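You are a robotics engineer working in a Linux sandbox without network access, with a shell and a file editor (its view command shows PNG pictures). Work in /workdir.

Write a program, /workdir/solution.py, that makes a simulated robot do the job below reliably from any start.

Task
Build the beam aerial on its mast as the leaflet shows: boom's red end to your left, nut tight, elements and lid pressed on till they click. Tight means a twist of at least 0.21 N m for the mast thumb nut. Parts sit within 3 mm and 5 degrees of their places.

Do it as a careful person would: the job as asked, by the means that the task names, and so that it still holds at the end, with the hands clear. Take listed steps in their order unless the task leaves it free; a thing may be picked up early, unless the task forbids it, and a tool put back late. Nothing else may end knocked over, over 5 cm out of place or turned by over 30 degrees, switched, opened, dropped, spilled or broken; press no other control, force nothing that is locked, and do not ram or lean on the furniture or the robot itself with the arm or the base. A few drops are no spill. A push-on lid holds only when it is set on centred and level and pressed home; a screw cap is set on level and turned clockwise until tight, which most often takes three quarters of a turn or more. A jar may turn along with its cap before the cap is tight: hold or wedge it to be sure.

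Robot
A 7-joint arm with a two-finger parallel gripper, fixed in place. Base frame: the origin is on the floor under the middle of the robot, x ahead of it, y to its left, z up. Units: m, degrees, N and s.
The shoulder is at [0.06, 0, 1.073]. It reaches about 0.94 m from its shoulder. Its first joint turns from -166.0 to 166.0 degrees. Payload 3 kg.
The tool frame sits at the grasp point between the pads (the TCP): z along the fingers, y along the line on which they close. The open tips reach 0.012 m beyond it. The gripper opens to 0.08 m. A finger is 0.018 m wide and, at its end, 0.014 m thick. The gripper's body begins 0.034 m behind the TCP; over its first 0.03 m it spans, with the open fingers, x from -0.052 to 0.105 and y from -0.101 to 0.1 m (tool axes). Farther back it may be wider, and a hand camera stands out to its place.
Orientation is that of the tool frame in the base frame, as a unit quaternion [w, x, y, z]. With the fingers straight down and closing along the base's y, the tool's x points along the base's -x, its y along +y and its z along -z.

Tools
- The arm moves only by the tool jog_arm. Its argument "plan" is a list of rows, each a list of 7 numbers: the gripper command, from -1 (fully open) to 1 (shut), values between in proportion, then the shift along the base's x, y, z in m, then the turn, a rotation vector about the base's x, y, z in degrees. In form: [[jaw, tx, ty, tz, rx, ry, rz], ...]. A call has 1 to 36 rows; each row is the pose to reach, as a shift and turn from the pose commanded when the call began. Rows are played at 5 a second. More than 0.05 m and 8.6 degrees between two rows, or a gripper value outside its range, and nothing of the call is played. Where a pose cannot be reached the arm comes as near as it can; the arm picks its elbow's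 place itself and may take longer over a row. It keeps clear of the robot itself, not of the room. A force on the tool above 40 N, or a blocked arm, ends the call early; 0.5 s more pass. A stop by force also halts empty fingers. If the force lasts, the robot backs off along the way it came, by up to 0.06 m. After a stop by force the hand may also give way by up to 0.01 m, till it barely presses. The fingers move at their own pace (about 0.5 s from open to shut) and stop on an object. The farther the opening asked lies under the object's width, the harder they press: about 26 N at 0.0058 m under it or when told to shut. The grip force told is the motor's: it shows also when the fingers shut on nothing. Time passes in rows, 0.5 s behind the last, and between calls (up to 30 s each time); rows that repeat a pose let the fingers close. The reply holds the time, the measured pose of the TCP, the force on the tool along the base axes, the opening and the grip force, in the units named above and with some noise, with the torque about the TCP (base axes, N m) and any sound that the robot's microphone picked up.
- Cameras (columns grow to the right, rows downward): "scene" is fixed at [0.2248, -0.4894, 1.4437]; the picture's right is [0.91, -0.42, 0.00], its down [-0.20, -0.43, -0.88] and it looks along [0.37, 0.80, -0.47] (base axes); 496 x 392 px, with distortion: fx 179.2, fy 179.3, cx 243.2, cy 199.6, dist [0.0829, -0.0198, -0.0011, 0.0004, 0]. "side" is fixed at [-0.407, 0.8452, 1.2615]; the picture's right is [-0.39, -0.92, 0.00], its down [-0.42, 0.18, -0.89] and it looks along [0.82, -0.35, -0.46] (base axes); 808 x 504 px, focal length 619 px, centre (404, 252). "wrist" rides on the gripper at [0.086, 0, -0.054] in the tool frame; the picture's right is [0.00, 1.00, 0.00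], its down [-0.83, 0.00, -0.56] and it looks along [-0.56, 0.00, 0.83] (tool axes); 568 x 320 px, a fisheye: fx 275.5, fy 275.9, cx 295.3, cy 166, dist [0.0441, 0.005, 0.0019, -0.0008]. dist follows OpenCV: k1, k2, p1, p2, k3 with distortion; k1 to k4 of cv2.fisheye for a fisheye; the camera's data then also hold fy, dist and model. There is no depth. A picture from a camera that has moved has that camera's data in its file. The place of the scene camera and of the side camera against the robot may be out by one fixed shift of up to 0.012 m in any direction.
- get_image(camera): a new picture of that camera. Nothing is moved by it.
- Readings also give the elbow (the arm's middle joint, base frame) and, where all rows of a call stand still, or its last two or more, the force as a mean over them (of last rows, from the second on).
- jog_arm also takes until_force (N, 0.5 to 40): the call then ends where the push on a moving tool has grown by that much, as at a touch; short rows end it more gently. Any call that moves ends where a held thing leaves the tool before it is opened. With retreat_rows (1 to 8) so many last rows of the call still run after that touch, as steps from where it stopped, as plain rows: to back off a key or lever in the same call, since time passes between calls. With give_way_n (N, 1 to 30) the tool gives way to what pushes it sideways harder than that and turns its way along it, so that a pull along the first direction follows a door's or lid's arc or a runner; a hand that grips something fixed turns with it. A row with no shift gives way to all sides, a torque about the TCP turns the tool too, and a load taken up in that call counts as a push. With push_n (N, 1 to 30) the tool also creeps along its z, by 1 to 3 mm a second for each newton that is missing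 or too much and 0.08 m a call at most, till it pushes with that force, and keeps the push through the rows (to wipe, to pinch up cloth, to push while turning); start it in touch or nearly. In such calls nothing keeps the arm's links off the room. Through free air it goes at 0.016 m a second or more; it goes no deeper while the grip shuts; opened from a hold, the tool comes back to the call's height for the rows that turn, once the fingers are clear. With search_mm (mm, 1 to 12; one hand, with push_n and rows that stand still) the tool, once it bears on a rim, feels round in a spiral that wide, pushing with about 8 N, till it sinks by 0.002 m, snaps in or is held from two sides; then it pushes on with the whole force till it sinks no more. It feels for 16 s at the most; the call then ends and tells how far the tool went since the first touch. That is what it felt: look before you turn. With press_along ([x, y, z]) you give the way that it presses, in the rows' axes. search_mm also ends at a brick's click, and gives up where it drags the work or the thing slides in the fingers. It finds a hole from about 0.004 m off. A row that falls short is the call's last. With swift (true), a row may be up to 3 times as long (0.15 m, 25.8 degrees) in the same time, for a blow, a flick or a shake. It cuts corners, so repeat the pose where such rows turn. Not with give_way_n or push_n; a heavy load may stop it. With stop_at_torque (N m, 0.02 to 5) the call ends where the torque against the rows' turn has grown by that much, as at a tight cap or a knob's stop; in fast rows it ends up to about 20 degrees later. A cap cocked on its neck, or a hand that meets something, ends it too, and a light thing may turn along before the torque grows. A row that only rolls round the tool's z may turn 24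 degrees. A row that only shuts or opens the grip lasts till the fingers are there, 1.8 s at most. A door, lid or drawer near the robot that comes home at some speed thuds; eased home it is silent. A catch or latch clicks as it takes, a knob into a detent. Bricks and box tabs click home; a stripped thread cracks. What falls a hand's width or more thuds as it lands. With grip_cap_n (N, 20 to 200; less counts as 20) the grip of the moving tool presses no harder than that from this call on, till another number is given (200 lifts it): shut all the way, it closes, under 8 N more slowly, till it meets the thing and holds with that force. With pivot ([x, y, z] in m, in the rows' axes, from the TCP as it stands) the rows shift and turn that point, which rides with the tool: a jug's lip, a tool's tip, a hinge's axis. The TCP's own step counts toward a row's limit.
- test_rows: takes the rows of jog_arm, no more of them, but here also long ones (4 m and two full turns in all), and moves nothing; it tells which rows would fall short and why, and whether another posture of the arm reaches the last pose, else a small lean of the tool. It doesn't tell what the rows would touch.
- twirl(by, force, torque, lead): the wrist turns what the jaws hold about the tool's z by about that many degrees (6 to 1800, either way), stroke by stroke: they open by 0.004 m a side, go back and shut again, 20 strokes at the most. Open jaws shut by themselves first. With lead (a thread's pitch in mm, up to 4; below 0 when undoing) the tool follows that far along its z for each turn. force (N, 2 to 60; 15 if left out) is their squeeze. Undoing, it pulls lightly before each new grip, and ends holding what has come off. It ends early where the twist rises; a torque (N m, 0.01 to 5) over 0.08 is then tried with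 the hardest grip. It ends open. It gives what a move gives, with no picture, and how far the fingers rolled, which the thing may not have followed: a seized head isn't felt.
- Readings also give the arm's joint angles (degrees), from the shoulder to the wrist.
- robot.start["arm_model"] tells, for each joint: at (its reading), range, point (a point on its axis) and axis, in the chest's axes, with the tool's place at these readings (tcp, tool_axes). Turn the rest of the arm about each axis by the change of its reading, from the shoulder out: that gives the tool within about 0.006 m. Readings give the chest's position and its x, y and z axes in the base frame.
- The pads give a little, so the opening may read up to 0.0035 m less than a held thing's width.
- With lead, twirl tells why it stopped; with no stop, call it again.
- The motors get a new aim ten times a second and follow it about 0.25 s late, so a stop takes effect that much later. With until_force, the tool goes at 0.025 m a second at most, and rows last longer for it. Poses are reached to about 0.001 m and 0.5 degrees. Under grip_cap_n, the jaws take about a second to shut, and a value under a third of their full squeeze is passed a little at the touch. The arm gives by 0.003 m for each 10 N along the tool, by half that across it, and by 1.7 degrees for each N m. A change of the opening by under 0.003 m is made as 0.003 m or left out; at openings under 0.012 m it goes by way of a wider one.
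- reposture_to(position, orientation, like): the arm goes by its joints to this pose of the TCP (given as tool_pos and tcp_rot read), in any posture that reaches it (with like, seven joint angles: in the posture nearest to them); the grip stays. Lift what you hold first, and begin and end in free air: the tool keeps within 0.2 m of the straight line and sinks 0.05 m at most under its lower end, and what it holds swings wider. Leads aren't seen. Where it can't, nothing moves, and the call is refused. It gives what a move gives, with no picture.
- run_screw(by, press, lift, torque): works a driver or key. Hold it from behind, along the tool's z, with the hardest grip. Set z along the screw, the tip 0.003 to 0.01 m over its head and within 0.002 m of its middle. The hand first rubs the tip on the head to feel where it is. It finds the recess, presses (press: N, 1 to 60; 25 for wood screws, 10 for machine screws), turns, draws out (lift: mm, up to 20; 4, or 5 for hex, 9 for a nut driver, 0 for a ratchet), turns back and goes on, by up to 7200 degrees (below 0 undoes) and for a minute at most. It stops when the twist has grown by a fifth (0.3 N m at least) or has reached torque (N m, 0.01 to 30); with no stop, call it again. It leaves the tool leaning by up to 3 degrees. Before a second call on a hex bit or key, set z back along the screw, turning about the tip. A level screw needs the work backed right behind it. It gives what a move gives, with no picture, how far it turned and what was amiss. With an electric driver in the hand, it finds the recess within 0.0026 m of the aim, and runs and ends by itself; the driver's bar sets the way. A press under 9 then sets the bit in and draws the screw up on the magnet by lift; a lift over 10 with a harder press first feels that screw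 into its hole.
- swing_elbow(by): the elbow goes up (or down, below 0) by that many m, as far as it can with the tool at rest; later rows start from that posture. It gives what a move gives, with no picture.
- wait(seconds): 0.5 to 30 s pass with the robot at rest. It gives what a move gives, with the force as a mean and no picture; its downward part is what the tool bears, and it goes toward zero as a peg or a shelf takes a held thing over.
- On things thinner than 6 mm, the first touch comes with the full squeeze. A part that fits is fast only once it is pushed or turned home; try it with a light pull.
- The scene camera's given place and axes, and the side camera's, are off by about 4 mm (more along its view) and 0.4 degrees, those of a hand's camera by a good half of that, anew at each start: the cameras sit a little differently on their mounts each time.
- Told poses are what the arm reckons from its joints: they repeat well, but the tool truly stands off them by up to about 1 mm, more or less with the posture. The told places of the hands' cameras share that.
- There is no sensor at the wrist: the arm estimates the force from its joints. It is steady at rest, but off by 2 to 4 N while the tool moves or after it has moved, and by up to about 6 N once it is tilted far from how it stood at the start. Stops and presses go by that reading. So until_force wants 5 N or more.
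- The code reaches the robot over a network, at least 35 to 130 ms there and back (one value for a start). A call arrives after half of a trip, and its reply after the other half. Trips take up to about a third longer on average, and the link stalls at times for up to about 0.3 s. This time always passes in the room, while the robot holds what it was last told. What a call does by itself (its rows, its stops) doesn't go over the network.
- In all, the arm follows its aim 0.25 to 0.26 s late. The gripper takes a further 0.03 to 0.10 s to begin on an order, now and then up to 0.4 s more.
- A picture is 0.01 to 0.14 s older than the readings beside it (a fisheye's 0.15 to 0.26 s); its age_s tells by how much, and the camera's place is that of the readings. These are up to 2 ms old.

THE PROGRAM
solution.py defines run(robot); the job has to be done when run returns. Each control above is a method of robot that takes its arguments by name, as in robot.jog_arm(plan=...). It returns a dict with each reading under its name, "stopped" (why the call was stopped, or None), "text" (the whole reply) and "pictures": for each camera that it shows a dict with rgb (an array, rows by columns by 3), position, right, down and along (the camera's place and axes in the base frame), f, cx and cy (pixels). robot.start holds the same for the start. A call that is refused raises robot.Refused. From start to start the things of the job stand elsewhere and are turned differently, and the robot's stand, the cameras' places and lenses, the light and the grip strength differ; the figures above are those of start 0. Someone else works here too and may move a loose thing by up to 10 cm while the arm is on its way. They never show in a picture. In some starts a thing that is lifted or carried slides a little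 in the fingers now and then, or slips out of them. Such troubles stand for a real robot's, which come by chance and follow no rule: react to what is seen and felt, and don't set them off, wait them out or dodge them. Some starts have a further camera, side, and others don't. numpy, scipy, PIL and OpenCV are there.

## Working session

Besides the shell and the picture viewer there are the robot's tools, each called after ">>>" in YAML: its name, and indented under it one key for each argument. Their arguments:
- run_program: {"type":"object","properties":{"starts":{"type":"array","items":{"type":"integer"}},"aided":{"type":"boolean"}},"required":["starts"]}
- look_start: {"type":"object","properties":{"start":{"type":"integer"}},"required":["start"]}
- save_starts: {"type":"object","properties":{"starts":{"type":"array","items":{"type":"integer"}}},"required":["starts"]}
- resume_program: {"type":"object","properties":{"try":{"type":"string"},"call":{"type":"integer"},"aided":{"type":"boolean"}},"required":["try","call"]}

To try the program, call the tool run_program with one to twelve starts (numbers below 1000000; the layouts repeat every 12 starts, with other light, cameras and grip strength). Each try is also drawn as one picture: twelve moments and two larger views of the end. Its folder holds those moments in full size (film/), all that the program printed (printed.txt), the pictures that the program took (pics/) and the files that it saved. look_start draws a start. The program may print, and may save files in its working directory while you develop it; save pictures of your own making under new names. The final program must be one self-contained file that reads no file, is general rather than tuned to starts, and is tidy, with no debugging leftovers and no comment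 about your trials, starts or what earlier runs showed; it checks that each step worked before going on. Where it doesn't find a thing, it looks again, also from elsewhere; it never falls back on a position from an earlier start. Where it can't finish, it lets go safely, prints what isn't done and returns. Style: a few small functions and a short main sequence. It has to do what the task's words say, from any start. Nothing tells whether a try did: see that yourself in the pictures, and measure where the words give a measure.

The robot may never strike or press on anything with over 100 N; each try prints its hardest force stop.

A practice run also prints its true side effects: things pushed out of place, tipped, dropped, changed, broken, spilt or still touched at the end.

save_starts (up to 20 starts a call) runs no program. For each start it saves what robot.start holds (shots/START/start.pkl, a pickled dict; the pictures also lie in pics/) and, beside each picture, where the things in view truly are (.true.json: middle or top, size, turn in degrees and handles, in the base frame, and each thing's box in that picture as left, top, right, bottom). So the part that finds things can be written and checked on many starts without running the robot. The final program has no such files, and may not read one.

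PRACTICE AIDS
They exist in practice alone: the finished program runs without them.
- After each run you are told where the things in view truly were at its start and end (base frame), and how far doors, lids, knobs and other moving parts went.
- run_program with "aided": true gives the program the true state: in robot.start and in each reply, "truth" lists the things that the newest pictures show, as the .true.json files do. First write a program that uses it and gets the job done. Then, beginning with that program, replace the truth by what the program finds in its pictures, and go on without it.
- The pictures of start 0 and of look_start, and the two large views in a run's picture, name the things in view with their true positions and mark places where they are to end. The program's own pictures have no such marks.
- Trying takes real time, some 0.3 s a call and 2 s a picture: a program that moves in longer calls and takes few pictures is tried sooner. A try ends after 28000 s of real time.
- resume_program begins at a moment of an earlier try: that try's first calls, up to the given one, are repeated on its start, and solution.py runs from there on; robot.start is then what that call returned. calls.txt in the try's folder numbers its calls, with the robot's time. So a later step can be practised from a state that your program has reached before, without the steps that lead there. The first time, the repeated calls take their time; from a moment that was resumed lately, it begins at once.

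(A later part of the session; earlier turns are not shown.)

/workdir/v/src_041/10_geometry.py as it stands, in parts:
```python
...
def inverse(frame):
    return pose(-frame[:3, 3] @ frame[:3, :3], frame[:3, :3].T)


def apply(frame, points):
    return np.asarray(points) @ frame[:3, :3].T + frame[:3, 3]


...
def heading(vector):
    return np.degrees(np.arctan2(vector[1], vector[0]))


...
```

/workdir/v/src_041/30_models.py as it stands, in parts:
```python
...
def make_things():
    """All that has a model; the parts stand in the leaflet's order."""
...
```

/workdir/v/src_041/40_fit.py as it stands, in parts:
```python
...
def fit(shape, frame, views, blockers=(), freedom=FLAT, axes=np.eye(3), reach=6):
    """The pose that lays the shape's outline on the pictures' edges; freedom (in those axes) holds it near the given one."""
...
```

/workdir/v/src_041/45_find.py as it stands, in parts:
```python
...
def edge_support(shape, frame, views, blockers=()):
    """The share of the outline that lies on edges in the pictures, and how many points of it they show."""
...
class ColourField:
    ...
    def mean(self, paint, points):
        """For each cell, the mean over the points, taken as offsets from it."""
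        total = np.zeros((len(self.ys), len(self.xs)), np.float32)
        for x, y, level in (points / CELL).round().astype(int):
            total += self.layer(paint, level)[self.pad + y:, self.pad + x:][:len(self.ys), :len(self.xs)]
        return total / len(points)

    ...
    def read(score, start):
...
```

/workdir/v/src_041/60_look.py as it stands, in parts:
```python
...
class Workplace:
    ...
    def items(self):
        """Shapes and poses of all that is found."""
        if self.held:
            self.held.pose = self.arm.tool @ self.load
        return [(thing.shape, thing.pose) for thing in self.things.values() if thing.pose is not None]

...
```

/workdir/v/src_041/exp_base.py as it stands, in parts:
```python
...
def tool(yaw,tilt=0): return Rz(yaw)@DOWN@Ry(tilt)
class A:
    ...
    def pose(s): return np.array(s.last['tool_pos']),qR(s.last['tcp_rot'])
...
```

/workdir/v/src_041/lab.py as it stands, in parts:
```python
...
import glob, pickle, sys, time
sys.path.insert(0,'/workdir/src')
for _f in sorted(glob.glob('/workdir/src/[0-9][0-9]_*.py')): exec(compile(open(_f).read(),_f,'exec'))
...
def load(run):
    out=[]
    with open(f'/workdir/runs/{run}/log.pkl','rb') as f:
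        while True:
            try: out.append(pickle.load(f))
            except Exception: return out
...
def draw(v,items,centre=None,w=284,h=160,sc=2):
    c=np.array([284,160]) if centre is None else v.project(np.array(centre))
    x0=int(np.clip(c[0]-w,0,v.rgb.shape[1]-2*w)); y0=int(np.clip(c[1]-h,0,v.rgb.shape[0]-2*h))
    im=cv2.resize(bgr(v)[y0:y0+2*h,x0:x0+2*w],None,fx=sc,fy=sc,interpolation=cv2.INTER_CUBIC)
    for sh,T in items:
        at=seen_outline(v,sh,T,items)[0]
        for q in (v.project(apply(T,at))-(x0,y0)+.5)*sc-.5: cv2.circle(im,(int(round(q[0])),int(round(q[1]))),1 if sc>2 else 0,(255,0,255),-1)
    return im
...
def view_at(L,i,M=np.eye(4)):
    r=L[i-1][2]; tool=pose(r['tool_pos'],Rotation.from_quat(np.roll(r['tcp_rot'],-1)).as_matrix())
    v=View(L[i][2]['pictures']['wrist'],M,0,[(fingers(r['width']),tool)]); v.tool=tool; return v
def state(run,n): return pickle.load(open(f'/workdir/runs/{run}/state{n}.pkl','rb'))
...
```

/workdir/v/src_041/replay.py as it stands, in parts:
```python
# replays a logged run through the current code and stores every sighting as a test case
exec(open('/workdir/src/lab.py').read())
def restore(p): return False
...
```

View /tmp/a.png

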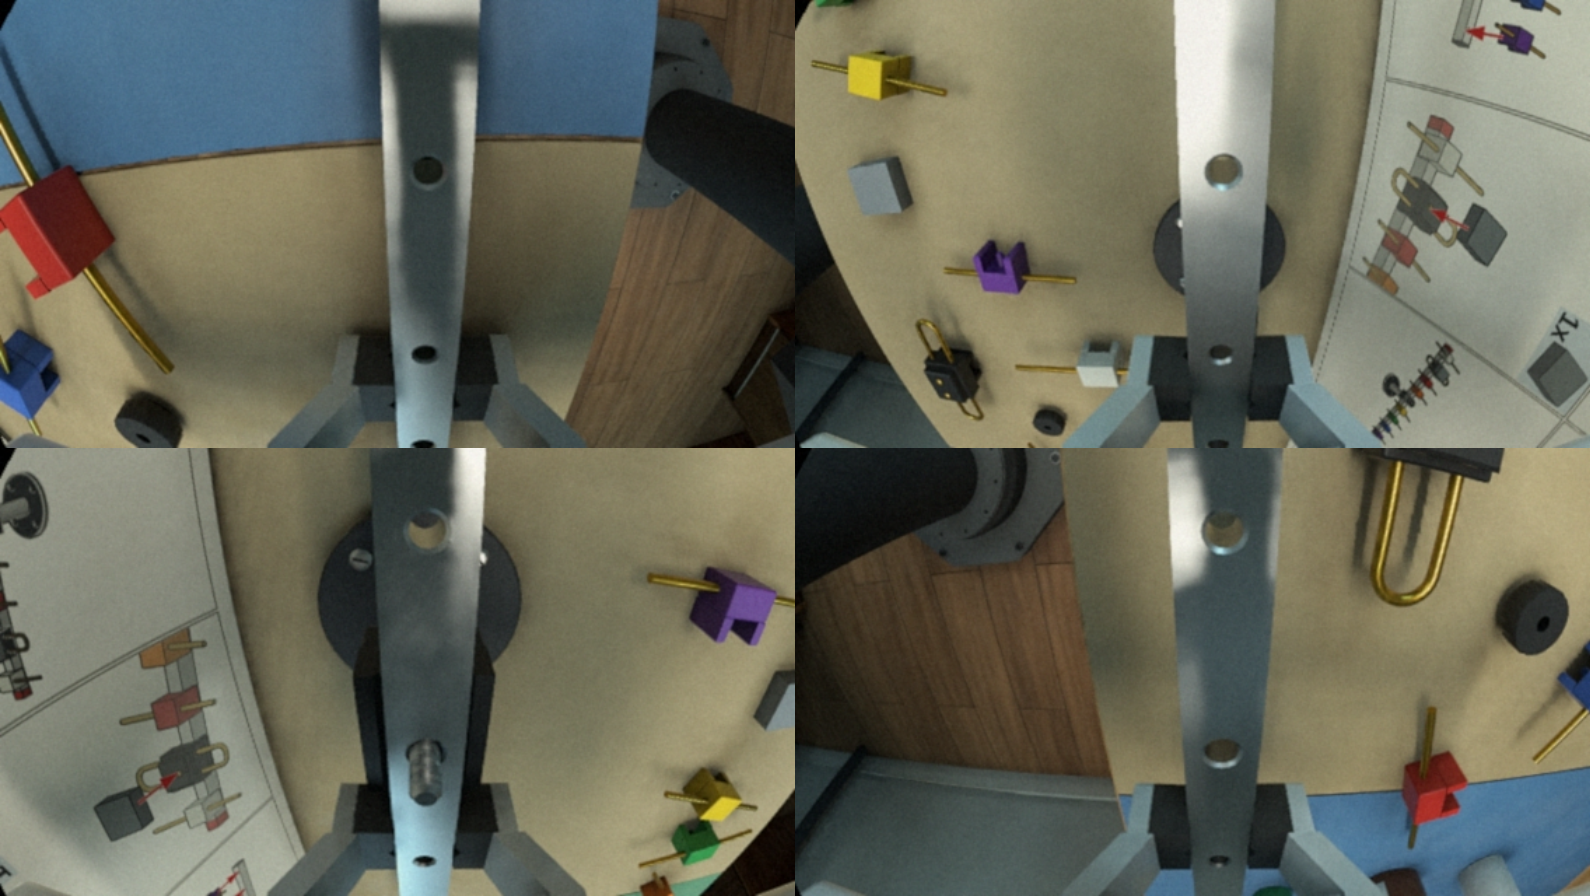

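```bash
cd /workdir && cat src/replay.py; cat > /tmp/vw2.py <<'E'
import sys; sys.path.insert(0,'/workdir/src')
exec(open('/workdir/src/lab.py').read())
run='041_start33'
L=load(run)
_,bench,clutter,mount,cast,T=state(run,1080)
print(mount[:3,3]*1e3, Rotation.from_matrix(mount[:3,:3]).as_rotvec(degrees=True))
things=make_things()
for k,(a,b) in T.items(): things[k].pose,things[k].is_loose=a,b
boom=things['boom']
ims=[]
v0=view_at(L,1083,mount)
v1=view_at(L,1088,mount); v2=view_at(L,1093,mount)
f=fit(boom.shape,boom.pose,[v0]); print(f[:3,3], f[:3,:3])
f1=fit(boom.shape,f,[v1]); print(edge_support(boom.shape,f1,[v1]), (inverse(v1.tool)@f1))
f2=v2.tool@inverse(v1.tool)@f1; print(edge_support(boom.shape,f2,[v2]))
for v in (v1,v2): print(inverse(v.tool)@v.told)
cv2.imwrite('/tmp/a.png',np.vstack([draw(v1,[(boom.shape,f1)],w=150,sc=3),draw(v2,[(boom.shape,f2)],w=150,sc=3)]))
E
export OMP_NUM_THREADS=1; python3 /tmp/vw2.py
```

```text
# replays a logged run through the current code and stores every sighting as a test case
exec(open('/workdir/src/lab.py').read())
def restore(p): return False
class Replay:
    class Refused(Exception): pass
    def __init__(s,L): s.L=L; s.start=L[0][2]; s.n=0
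    def __getattr__(s,name):
        def call(**k):
            s.n+=1; assert s.L[s.n][0]==name,(s.n,name,s.L[s.n][0]); return s.L[s.n][2]
        return call
for run_ in sys.argv[1:]:
    L=load(run_); R=Replay(L); cases=[]; old=Workplace.sighting; P=None
    def sighting(self,thing,view,freedom=FLAT,axes=np.eye(3)):
        res=old(self,thing,view,freedom,axes); T=truth_of(L[:R.n+1])
        key=[k for k in T if NAMES.get(k,k.split()[0] if 'element' in k else None)==thing.name]
        cases.append(dict(run=run_,n=R.n,name=thing.name,held=self.held and self.held.name,freedom=freedom,axes=axes,res=res,mount=self.mount,cast=self.cast,tool=self.arm.tool,width=self.arm.reply['width'],
            poses={k:t.pose for k,t in self.things.items()},loose={k:t.is_loose for k,t in self.things.items()},truth=T[key[0]] if key else None,caller=sys._getframe(1).f_code.co_name))
        return res
    Workplace.sighting=sighting
    try: run(R)
    except Exception as e: print('stop',repr(e))
    Workplace.sighting=old
    pickle.dump(cases,open(f'/workdir/v/cases/{run_}.pkl','wb')); print(run_,R.n,len(L),len(cases),flush=True)
[-2.195  1.257  0.313] [-0.089 -0.137  0.136]
[0.415 0.341 0.74 ] [[-0.683 -0.73  -0.   ]
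 [ 0.73  -0.683 -0.   ]
 [ 0.    -0.     1.   ]]
(np.float64(0.9070696950293382), np.float64(108.2)) [[-0.996  0.003  0.089 -0.031]
 [ 0.003  1.     0.     0.001]
 [-0.089  0.    -0.996  0.012]
 [ 0.     0.     0.     1.   ]]
(np.float64(0.04983727353364942), np.float64(107.2))
[[ 0.002 -0.827 -0.562  0.085]
 [ 1.     0.002  0.001  0.001]
 [ 0.    -0.562  0.827 -0.054]
 [ 0.     0.     0.     1.   ]]
[[ 0.001 -0.827 -0.562  0.086]
 [ 1.     0.     0.001 -0.001]
 [-0.001 -0.562  0.827 -0.054]
 [ 0.     0.     0.     1.   ]]
```

```bash
cd /workdir && cat > /tmp/vw3.py <<'E'
import sys; sys.path.insert(0,'/workdir/src')
exec(open('/workdir/src/lab.py').read())
for run in sys.argv[1:]:
    L=load(run); rows=[]
    for i,(n,k,r) in enumerate(L):
        if n=='get_image':
            q=L[i-1][2]; tool=pose(q['tool_pos'],Rotation.from_quat(np.roll(q['tcp_rot'],-1)).as_matrix())
            p=r['pictures']['wrist']; told=pose(p['position'], np.array([p[k] for k in ('right', 'down', 'along')]).T)
            rel=inverse(tool)@told
            rows.append((i,*(rel[:3,3]*1e3),*Rotation.from_matrix(rel[:3,:3]@np.array([[0,-.827,-.562],[1,0,0],[0,-.562,.827]]).T).as_rotvec(degrees=True),heading(tool[:3,0]),*((told[:3,3]-apply(tool,(0.086,0,-0.054)))*1e3)))
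    rows=np.array(rows); print(run,len(rows)); print(rows[:,1:7].mean(0),rows[:,1:7].std(0), rows[:,8:].mean(0), rows[:,8:].std(0))
    if len(sys.argv)==2: print(rows[::12])
    del L
E
export OMP_NUM_THREADS=1; python3 /tmp/vw3.py 041_start33; python3 /tmp/vw3.py 030_start3230 030_start4347 030_start5460 041_start27 041_start28
```

```text
041_start33 352
[ 86.172   0.381 -54.405  -0.011  -0.028  -0.072] [0.523 0.563 0.204 0.049 0.046 0.046] [-0.779 -0.083  0.405] [0.301 0.271 0.17 ]
[[   3.      86.286    0.374  -54.247   -0.013    0.005   -0.083 -134.001   -0.397    0.127    0.329]
 [  45.      84.83    -0.121  -54.53     0.039   -0.035   -0.067   24.126   -1.116   -0.368    0.532]
 [ 102.      86.546    0.546  -54.607   -0.02    -0.007   -0.13  -133.843   -0.77    -0.017    0.609]
 [ 138.      86.675    0.113  -54.129   -0.076   -0.144   -0.151 -134.33    -0.543   -0.393    0.189]
 [ 176.      86.325    0.842  -54.184   -0.012    0.008   -0.086 -108.946   -0.89     0.       0.238]
 [ 212.      86.221   -0.956  -54.399   -0.008    0.044   -0.118  151.183   -0.593   -0.766    0.429]
 [ 250.      85.164    0.813  -54.532   -0.017   -0.035   -0.1    -52.488   -1.236    0.339    0.047]
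 [ 290.      86.146    0.866  -54.431    0.009   -0.024   -0.044 -109.105   -0.84     0.217    0.451]
 [ 326.      86.218   -0.67   -54.175   -0.028   -0.058   -0.089  151.183   -0.484   -0.499    0.21 ]
 [ 372.      86.51     0.619  -54.391   -0.065   -0.04    -0.015 -134.161   -0.774    0.091    0.434]
 [ 408.      86.28     0.722  -54.256   -0.02    -0.051   -0.001 -133.843   -0.712    0.298    0.262]
 [ 457.      85.9      1.125  -54.548    0.025    0.028   -0.078  -74.725   -1.112   -0.202    0.546]
 [ 535.      86.652    0.245  -54.486   -0.025   -0.048   -0.109 -133.949   -0.632   -0.298    0.483]
 [ 585.      86.157   -1.063  -54.421    0.006   -0.004   -0.049  135.695   -0.856   -0.65     0.419]
 [ 627.      86.667    0.488  -54.36    -0.118   -0.02    -0.036 -133.949   -0.815   -0.141    0.358]
 [ 663.      85.27     0.937  -54.403    0.071   -0.041   -0.025  -59.121   -1.21     0.196    0.262]
 [ 705.      85.292    0.961  -54.778   -0.026    0.052   -0.062  -59.025   -1.25     0.222    0.648]
 [ 741.      86.138    0.395  -54.869   -0.072    0.012   -0.117 -134.461   -0.38     0.182    0.867]
 [ 788.      85.751    1.261  -54.318    0.008   -0.096   -0.048  -75.207   -1.282   -0.084    0.32 ]
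 [ 864.      86.599    0.335  -54.587   -0.037    0.056    0.02  -133.949   -0.658   -0.2      0.585]
 [ 920.      86.534    0.261  -54.292   -0.08    -0.052   -0.1   -134.247   -0.468   -0.107    0.455]
 [ 956.      86.571    0.257  -54.455    0.004   -0.065    0.008 -159.151   -0.544    0.064    0.547]
 [ 993.      86.234   -0.8    -54.35     0.003   -0.054   -0.032  133.226   -0.741   -0.377    0.353]
 [1038.      86.389    0.967  -54.271   -0.004    0.037    0.022 -108.936   -1.024   -0.005    0.336]
 [1074.      86.193   -0.791  -54.098   -0.029   -0.014   -0.14   151.143   -0.533   -0.609    0.134]
 [1120.      86.503    0.414  -54.508   -0.085   -0.103   -0.114 -134.052   -0.616   -0.042    0.549]
 [1166.      85.424    1.121  -54.37     0.086   -0.049   -0.074  -59.21    -1.287   -0.032    0.264]
 [1213.      86.429    0.748  -54.08     0.007   -0.095   -0.054 -133.775   -0.799    0.246    0.226]
 [1249.      86.265    0.047  -54.233    0.047    0.021   -0.028 -159.155   -0.222   -0.035    0.276]
 [1315.      84.656   -0.581  -55.029    0.011    0.089   -0.112   47.609   -1.485   -0.763    0.644]]Traceback (most recent call last):
  File "/tmp/vw3.py", line 4, in <module>
    L=load(run); rows=[]
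  File "<string>", line 9, in load
FileNotFoundError: [Errno 2] No such file or directory: '/workdir/runs/030_start3230/log.pkl'
```

```bash
cd /workdir && ls runs/*/log.pkl | tr '\n' ' '; export OMP_NUM_THREADS=1; python3 /tmp/vw3.py $(ls -d runs/*/log.pkl | cut -d/ -f2 | grep -v start33 | tail -14); python3 - <<'E'
import sys; sys.path.insert(0,'/workdir/src')
exec(open('/workdir/src/lab.py').read())
rows=[]
for f in sorted(glob.glob('/workdir/shots/*/start.pkl')):
    q=pickle.load(open(f,'rb')); tool=pose(q['tool_pos'],Rotation.from_quat(np.roll(q['tcp_rot'],-1)).as_matrix())
    rows.append(apply(inverse(tool),q['pictures']['wrist']['position'])*1e3)
rows=np.array(rows); print(len(rows),rows.mean(0),rows.std(0),rows.min(0),rows.max(0)); print(q['tool_pos'],q['tcp_rot'],{k:v for k,v in q['pictures']['wrist'].items() if k!='rgb'})
E
```

```text
runs/003_start0/log.pkl runs/004_start6/log.pkl runs/005_start6/log.pkl runs/006_start6/log.pkl runs/007_start6/log.pkl runs/009_start0/log.pkl runs/009_start1/log.pkl runs/009_start10/log.pkl runs/009_start11/log.pkl runs/009_start2/log.pkl runs/009_start3/log.pkl runs/009_start4/log.pkl runs/009_start5/log.pkl runs/009_start6/log.pkl runs/009_start7/log.pkl runs/009_start8/log.pkl runs/009_start9/log.pkl runs/010_start11/log.pkl runs/010_start4/log.pkl runs/011_start11/log.pkl runs/012_start11/log.pkl runs/013_start11/log.pkl runs/014_start11/log.pkl runs/015_start0/log.pkl runs/015_start1/log.pkl runs/015_start2/log.pkl runs/015_start3/log.pkl runs/015_start4/log.pkl runs/015_start5/log.pkl runs/016_start0/log.pkl runs/016_start3/log.pkl runs/016_start4/log.pkl runs/016_start5/log.pkl runs/016_start7/log.pkl runs/016_start8/log.pkl runs/017_start10/log.pkl runs/017_start13/log.pkl runs/017_start14/log.pkl runs/017_start16/log.pkl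 runs/017_start20/log.pkl runs/017_start23/log.pkl runs/017_start6/log.pkl runs/017_start9/log.pkl runs/018_start13/log.pkl runs/019_start0/log.pkl runs/019_start6/log.pkl runs/020_start14/log.pkl runs/021_start4/log.pkl runs/022_start24/log.pkl runs/022_start25/log.pkl runs/022_start26/log.pkl runs/022_start27/log.pkl runs/022_start28/log.pkl runs/022_start29/log.pkl runs/022_start30/log.pkl runs/022_start31/log.pkl runs/022_start32/log.pkl runs/022_start33/log.pkl runs/022_start34/log.pkl runs/022_start35/log.pkl runs/023_start36/log.pkl runs/023_start37/log.pkl runs/023_start38/log.pkl runs/023_start39/log.pkl runs/023_start40/log.pkl runs/023_start41/log.pkl runs/023_start42/log.pkl runs/023_start43/log.pkl runs/023_start44/log.pkl runs/023_start45/log.pkl runs/023_start46/log.pkl runs/023_start47/log.pkl runs/024_start48/log.pkl runs/024_start49/log.pkl runs/024_start50/log.pkl runs/024_start51/log.pkl runs/024_start52/log.pkl runs/024_start53/log.pkl runs/024_start54/log.pkl runs/024_start55/log.pkl runs/025_start16/log.pkl runs/025_start39/log.pkl runs/025_start45/log.pkl runs/025_start51/log.pkl runs/026_start48/log.pkl runs/026_start49/log.pkl runs/026_start50/log.pkl runs/026_start53/log.pkl runs/026_start54/log.pkl runs/026_start55/log.pkl runs/026_start56/log.pkl runs/026_start57/log.pkl runs/026_start58/log.pkl runs/026_start59/log.pkl runs/028_start63/log.pkl runs/028_start67/log.pkl runs/028_start68/log.pkl runs/028_start71/log.pkl runs/029_start54/log.pkl runs/029_start55/log.pkl runs/029_start56/log.pkl runs/029_start57/log.pkl runs/029_start58/log.pkl runs/029_start59/log.pkl runs/037_start24/log.pkl runs/037_start25/log.pkl runs/037_start26/log.pkl runs/037_start29/log.pkl runs/038_start25/log.pkl runs/039_start24/log.pkl runs/040_start24/log.pkl runs/041_start27/log.pkl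 runs/041_start28/log.pkl runs/041_start29/log.pkl runs/041_start30/log.pkl runs/041_start31/log.pkl runs/041_start33/log.pkl 029_start58 206
[ 85.796   0.636 -54.428   0.019  -0.024  -0.026] [0.747 0.583 0.367 0.05  0.051 0.05 ] [-1.08   0.349  0.354] [0.358 0.261 0.228]
029_start59 110
[ 84.92   -0.268 -54.486  -0.004  -0.065   0.012] [0.641 0.688 0.224 0.066 0.058 0.044] [1.129 0.865 0.387] [0.329 0.283 0.217]
037_start24 194
[ 85.272   0.017 -54.445   0.037   0.015  -0.021] [0.682 0.452 0.244 0.079 0.079 0.051] [0.66  0.772 0.4  ] [0.337 0.342 0.185]
037_start25 228
[ 85.809   0.499 -54.442   0.027  -0.012   0.046] [0.551 0.442 0.188 0.056 0.056 0.048] [-0.601  0.535  0.41 ] [0.288 0.289 0.18 ]
037_start26 186
[ 85.535  -0.476 -54.426   0.017   0.004   0.06 ] [0.598 0.845 0.202 0.07  0.057 0.046] [ 1.081 -0.437  0.375] [0.332 0.311 0.17 ]
037_start29 181
[ 86.355   0.454 -54.351   0.045   0.008  -0.022] [0.599 0.652 0.264 0.057 0.057 0.047] [-0.983 -0.118  0.361] [0.287 0.287 0.18 ]
152 [ 85.716  -0.122 -54.434] [0.755 0.733 0.208] [ 84.2    -1.3   -54.801] [ 88.894   1.472 -53.178]
[0.2253, 0.4862, 1.1038] [0.0, -0.001, 1.0, 0.0] {'position': array([0.14 , 0.485, 1.158]), 'right': array([-0.001,  1.   ,  0.001]), 'down': array([0.827, 0.   , 0.562]), 'along': array([ 0.562,  0.001, -0.827]), 'f': 275.5, 'cx': 295.3, 'cy': 166.0, 'fy': 275.9, 'dist': array([ 0.044,  0.005,  0.002, -0.001]), 'model': 'fisheye', 'age_s': 0.193}Traceback (most recent call last):
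  File "/tmp/vw3.py", line 8, in <module>
    p=r['pictures']['wrist']; told=pose(p['position'], np.array([p[k] for k in ('right', 'down', 'along')]).T)
      ~~~~~~~~~~~~~^^^^^^^^^
KeyError: 'wrist'
```

```bash
cd /workdir && export OMP_NUM_THREADS=1; python3 - <<'E'
import sys; sys.path.insert(0,'/workdir/src')
exec(open('/workdir/src/lab.py').read())
np.set_printoptions(precision=5)
rows=[]
for f in sorted(glob.glob('/workdir/shots/*/start.pkl')):
    q=pickle.load(open(f,'rb')); tool=pose(q['tool_pos'],Rotation.from_quat(np.roll(q['tcp_rot'],-1)).as_matrix())
    r=apply(inverse(tool),q['pictures']['wrist']['position'])*1e3
    rows.append(np.linalg.norm(r[:2]-(85.7,0)))
    if np.linalg.norm(r-(85.7,0,-54.4))>1.7: print(f,r,q['tool_pos'],q['tcp_rot'],q['pictures']['wrist']['position'])
print(np.histogram(rows,np.arange(0,3.6,.2)))
print(q['pictures']['wrist']['position'],q['pictures']['wrist']['along'])
# held things: where truth puts them across the jaws, against the told tool and against the told camera
for run in ('029_start58','029_start59','037_start24','037_start25','037_start26','037_start29','041_start33'):
    L=load(run); R=[]
    for i,(n,k,r) in enumerate(L):
        if n=='get_image' and r.get('truth') and L[i-1][2]['finger_force']>10 and L[i-1][2]['width']>0.01:
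            q=L[i-1][2]; tool=pose(q['tool_pos'],Rotation.from_quat(np.roll(q['tcp_rot'],-1)).as_matrix())
            T=r['truth']; T=T['things'] if isinstance(T,dict) else T
            c=min((apply(inverse(tool),t['centre']) for t in T),key=np.linalg.norm)
            cam=apply(inverse(tool),r['pictures']['wrist']['position'])
            if abs(c[1])<0.003 and q['width']>0.022: R.append((c[1]*1e3,cam[1]*1e3))
    R=np.array(R)
    if len(R): print(run,len(R),'thing y vs tool',R[:,0].mean().round(2),R[:,0].std().round(2),'vs camera',(R[:,0]-R[:,1]).mean().round(2),(R[:,0]-R[:,1]).std().round(2), 'slope',np.polyfit(R[:,1],R[:,0],1))
E
```

```text
/workdir/shots/14/start.pkl [ 88.89382  -0.10618 -53.17779] [0.0677, 0.3978, 1.0454] [0.001, 0.0, 1.0, -0.001] [-0.0213  0.3978  1.0984]
(array([ 0,  1,  2, 17, 53, 47, 27,  4,  0,  0,  0,  0,  0,  0,  0,  1,  0]), array([0. , 0.2, 0.4, 0.6, 0.8, 1. , 1.2, 1.4, 1.6, 1.8, 2. , 2.2, 2.4, 2.6, 2.8, 3. , 3.2, 3.4]))
[0.1401 0.4854 1.1584] [ 0.5617  0.001  -0.8273]
029_start58 49 thing y vs tool -0.07 0.54 vs camera -0.59 1.01 slope [-0.44113  0.16323]
029_start59 24 thing y vs tool -0.53 0.58 vs camera -0.25 0.73 slope [ 0.36686 -0.42849]
037_start24 7 thing y vs tool 0.09 0.27 vs camera 0.17 0.94 slope [-0.27621  0.06427]
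037_start25 8 thing y vs tool -0.12 0.25 vs camera -0.18 0.47 slope [ 0.25058 -0.13261]
037_start26 7 thing y vs tool -0.11 0.31 vs camera 0.26 0.61 slope [ 0.08055 -0.08104]
037_start29 6 thing y vs tool 0.03 0.27 vs camera -0.48 0.53 slope [ 0.31163 -0.1305 ]
041_start33 17 thing y vs tool 0.08 0.36 vs camera -0.6 0.52 slope [ 0.20171 -0.0563 ]
```

```bash
cd /workdir && export OMP_NUM_THREADS=1; sed -i "s/if n=='get_image':/if n=='get_image' and k['camera']=='wrist':/" /tmp/vw3.py; python3 /tmp/vw3.py 017_start14 020_start14 017_start13 017_start16 022_start26 023_start38 026_start50
```

```text
017_start14 790
[ 88.565   0.624 -52.904   0.047   0.012   0.029] [0.334 0.271 0.187 0.052 0.048 0.048] [-2.177 -1.364 -1.051] [0.627 0.443 0.309]
020_start14 44
[ 88.176   0.468 -52.897   0.024   0.015   0.024] [0.63  0.396 0.365 0.076 0.054 0.046] [-1.371 -0.935 -0.85 ] [1.404 0.793 0.886]
017_start13 80
[ 86.133  -0.161 -54.455  -0.036  -0.036   0.055] [0.427 0.654 0.217 0.06  0.058 0.043] [ 0.005 -0.713  0.394] [0.358 0.252 0.227]
017_start16 76
[ 86.136  -0.436 -54.368   0.025  -0.015  -0.031] [0.479 0.78  0.37  0.058 0.054 0.041] [ 0.521 -0.834  0.375] [0.288 0.27  0.236]
022_start26 88
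[ 85.646  -0.495 -54.392   0.019   0.01    0.053] [0.691 0.743 0.36  0.071 0.049 0.048] [ 1.051 -0.414  0.381] [0.373 0.253 0.244]
023_start38 97
[ 85.11    0.081 -54.439   0.005  -0.015   0.023] [0.602 0.818 0.23  0.046 0.05  0.051] [0.37  1.261 0.371] [0.352 0.22  0.201]
026_start50 126
[ 85.143  -0.387 -54.434   0.023   0.006   0.017] [0.708 0.637 0.249 0.061 0.049 0.049] [1.141 0.62  0.356] [0.341 0.261 0.211]
```

```bash
cd /workdir && cat /tmp/ed.py && cat src/strip.py && ./build.sh final && awk 'length>120 {print FILENAME":"FNR": "length}' solution.py | wc -l && awk 'length>125 {print FNR": "length": "$0}' solution.py
```

```text
def sub(f,a,b,n=1):
    f='/workdir/src/'+f; s=open(f).read(); assert a in s,(f,a); open(f,'w').write(s.replace(a,b,n))
# strips the development calls from the concatenated pieces (stdin -> stdout)
import re, sys
s = sys.stdin.read()
s = re.sub(r"^ *if [^\n]*:\n *trace\([^\n]*\)\n(?= *(if|elif|return|raise))", lambda m: '' if 'share < 0.4' in m.group(0) else m.group(0), s, flags=re.M)
s = re.sub(r"^ *(trace|checkpoint)\([^\n]*\)\n", '', s, flags=re.M)
s = s.replace('not restore(place)', 'True')
assert ' trace(' not in s and 'checkpoint' not in s and 'restore' not in s
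sys.stdout.write(s)
1500 solution.py
24
984: 127:                       if t is not without and (t in seated or t.pose is not None and (loose or not t.is_loose))], self.clutter)
1186: 139:         seen = np.vstack([sample(np.dstack([v.tones, v.rgb.max(2)]), v.project(mat))[sample(v.open, v.project(mat)) > 0.9] for v in views])
1340: 126:     """The boom is too long to be rolled in the hand: press one fingertip on its far top edge, and draw that over and down."""
```

```bash
cd /workdir && awk 'length>120 {print FNR": "length": "$0}' solution.py
```

```text
252: 123:         self.tones = np.dstack([logs[..., 0] - logs[..., 1], logs[..., 2] - logs[..., 1], logs.mean(2)]) - np.float32(cast)
263: 121:         dx, dy = (cv2.Sobel(self.rgb, -1, *order) / (self.rgb.mean(2, keepdims=True) + 40) for order in ((1, 0), (0, 1)))
383: 122:               box(15, 14, 12, None, shift(0.0915, 0, -0.066) @ turn('y', -34)), bar((85, 0, -72), (30, 0, -93), 8, None)],
429: 121:     Tries are the tool's poses with which the hand has gone for it so far; way_back is the move that undoes its mounting.
527: 125:     """The pose that lays the shape's outline on the pictures' edges; freedom (in those axes) holds it near the given one."""
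623: 121:         first, *more = (self.mean(paint, apply(turn('z', yaw), within)) - self.mean(paint, apply(turn('z', yaw), beside))
628: 121:         """Poses of the thing lying that way, with their scores: the four likeliest places, each with its likely yaws."""
682: 122:         bare = sum(sample(view.like(mat), pixels) * (abs(xs - x) < MAT_WIDTH / 2 + 0.04) for mat, x in MATS.items()) > 0.3
688: 124:             free[i] |= cv2.remap(clear, ((through - (xs[0], ys[0])) / step).astype(np.float32), None, cv2.INTER_NEAREST) > 0
691: 121:     solid = ndimage.binary_dilation(solid & (abs(xs) < 0.5) & (floor[..., 1] < 0.25), np.ones((1, 3, 3)))[1::2, ::2, ::2]
785: 122:         return any(self.move(goal, step=0.005, until_force=force) or gap(self.tool, goal)[0] < 2.5 * MM for _ in range(2))
874: 123:         choices = itertools.product({*best, *enough[:1], *enough[-1:]}, range(-45, 46, 15)) if is_rough else zip(best, [0])
879: 123:             span = 2 * abs(skin[(abs(skin[:, 0]) < 12 * MM) & (skin[:, 2] < 14 * MM), 1]).max(initial=0) if skew else width
881: 122:                 found.append(Grip(tool, width, areas[i] * np.cos(np.radians(skew)) ** 2, aim, max(span, width), is_rough))
905: 121:             if all(posture(p)[2] > 0 and self.room(p, opening, load) >= least for p in (pose(s) @ tool for s in shifts)):
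942: 125:     ways += [[0.01 * UP, 0.01 * UP + far * apply(turn('z', yaw), inward)] for far in (1, 2) for yaw in (0, -45, 45, -90, 90)]
955: 122:     return 150 / grip.area + sum(np.arccos(-tool[2, 2].clip(-1, 1)) * 1.5 + abs(posture(tool)[1]) / 400 for tool in tools)
984: 127:                       if t is not without and (t in seated or t.pose is not None and (loose or not t.is_loose))], self.clutter)
1021: 125:         merit = -6 * np.linalg.norm(places[:, :2] - places[:, :2].clip((-0.2, OPEN_STRIP[0]), (0.24, OPEN_STRIP[1])), axis=1)
1186: 139:         seen = np.vstack([sample(np.dstack([v.tones, v.rgb.max(2)]), v.project(mat))[sample(v.open, v.project(mat)) > 0.9] for v in views])
1195: 125:         """Find these things anew, the smallest and plainest last. What does not show with the least merit loses its pose."""
1243: 125:         return max((o for o in others if o[0] > max(0.48, known[0] + 0.11) and o[1] > 35), key=lambda o: o[0], default=known)
1340: 126:     """The boom is too long to be rolled in the hand: press one fingertip on its far top edge, and draw that over and down."""
1472: 125:     Look again after a trouble, after laying the boom down, and after righting a plain part, whose top and bottom look alike.
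```

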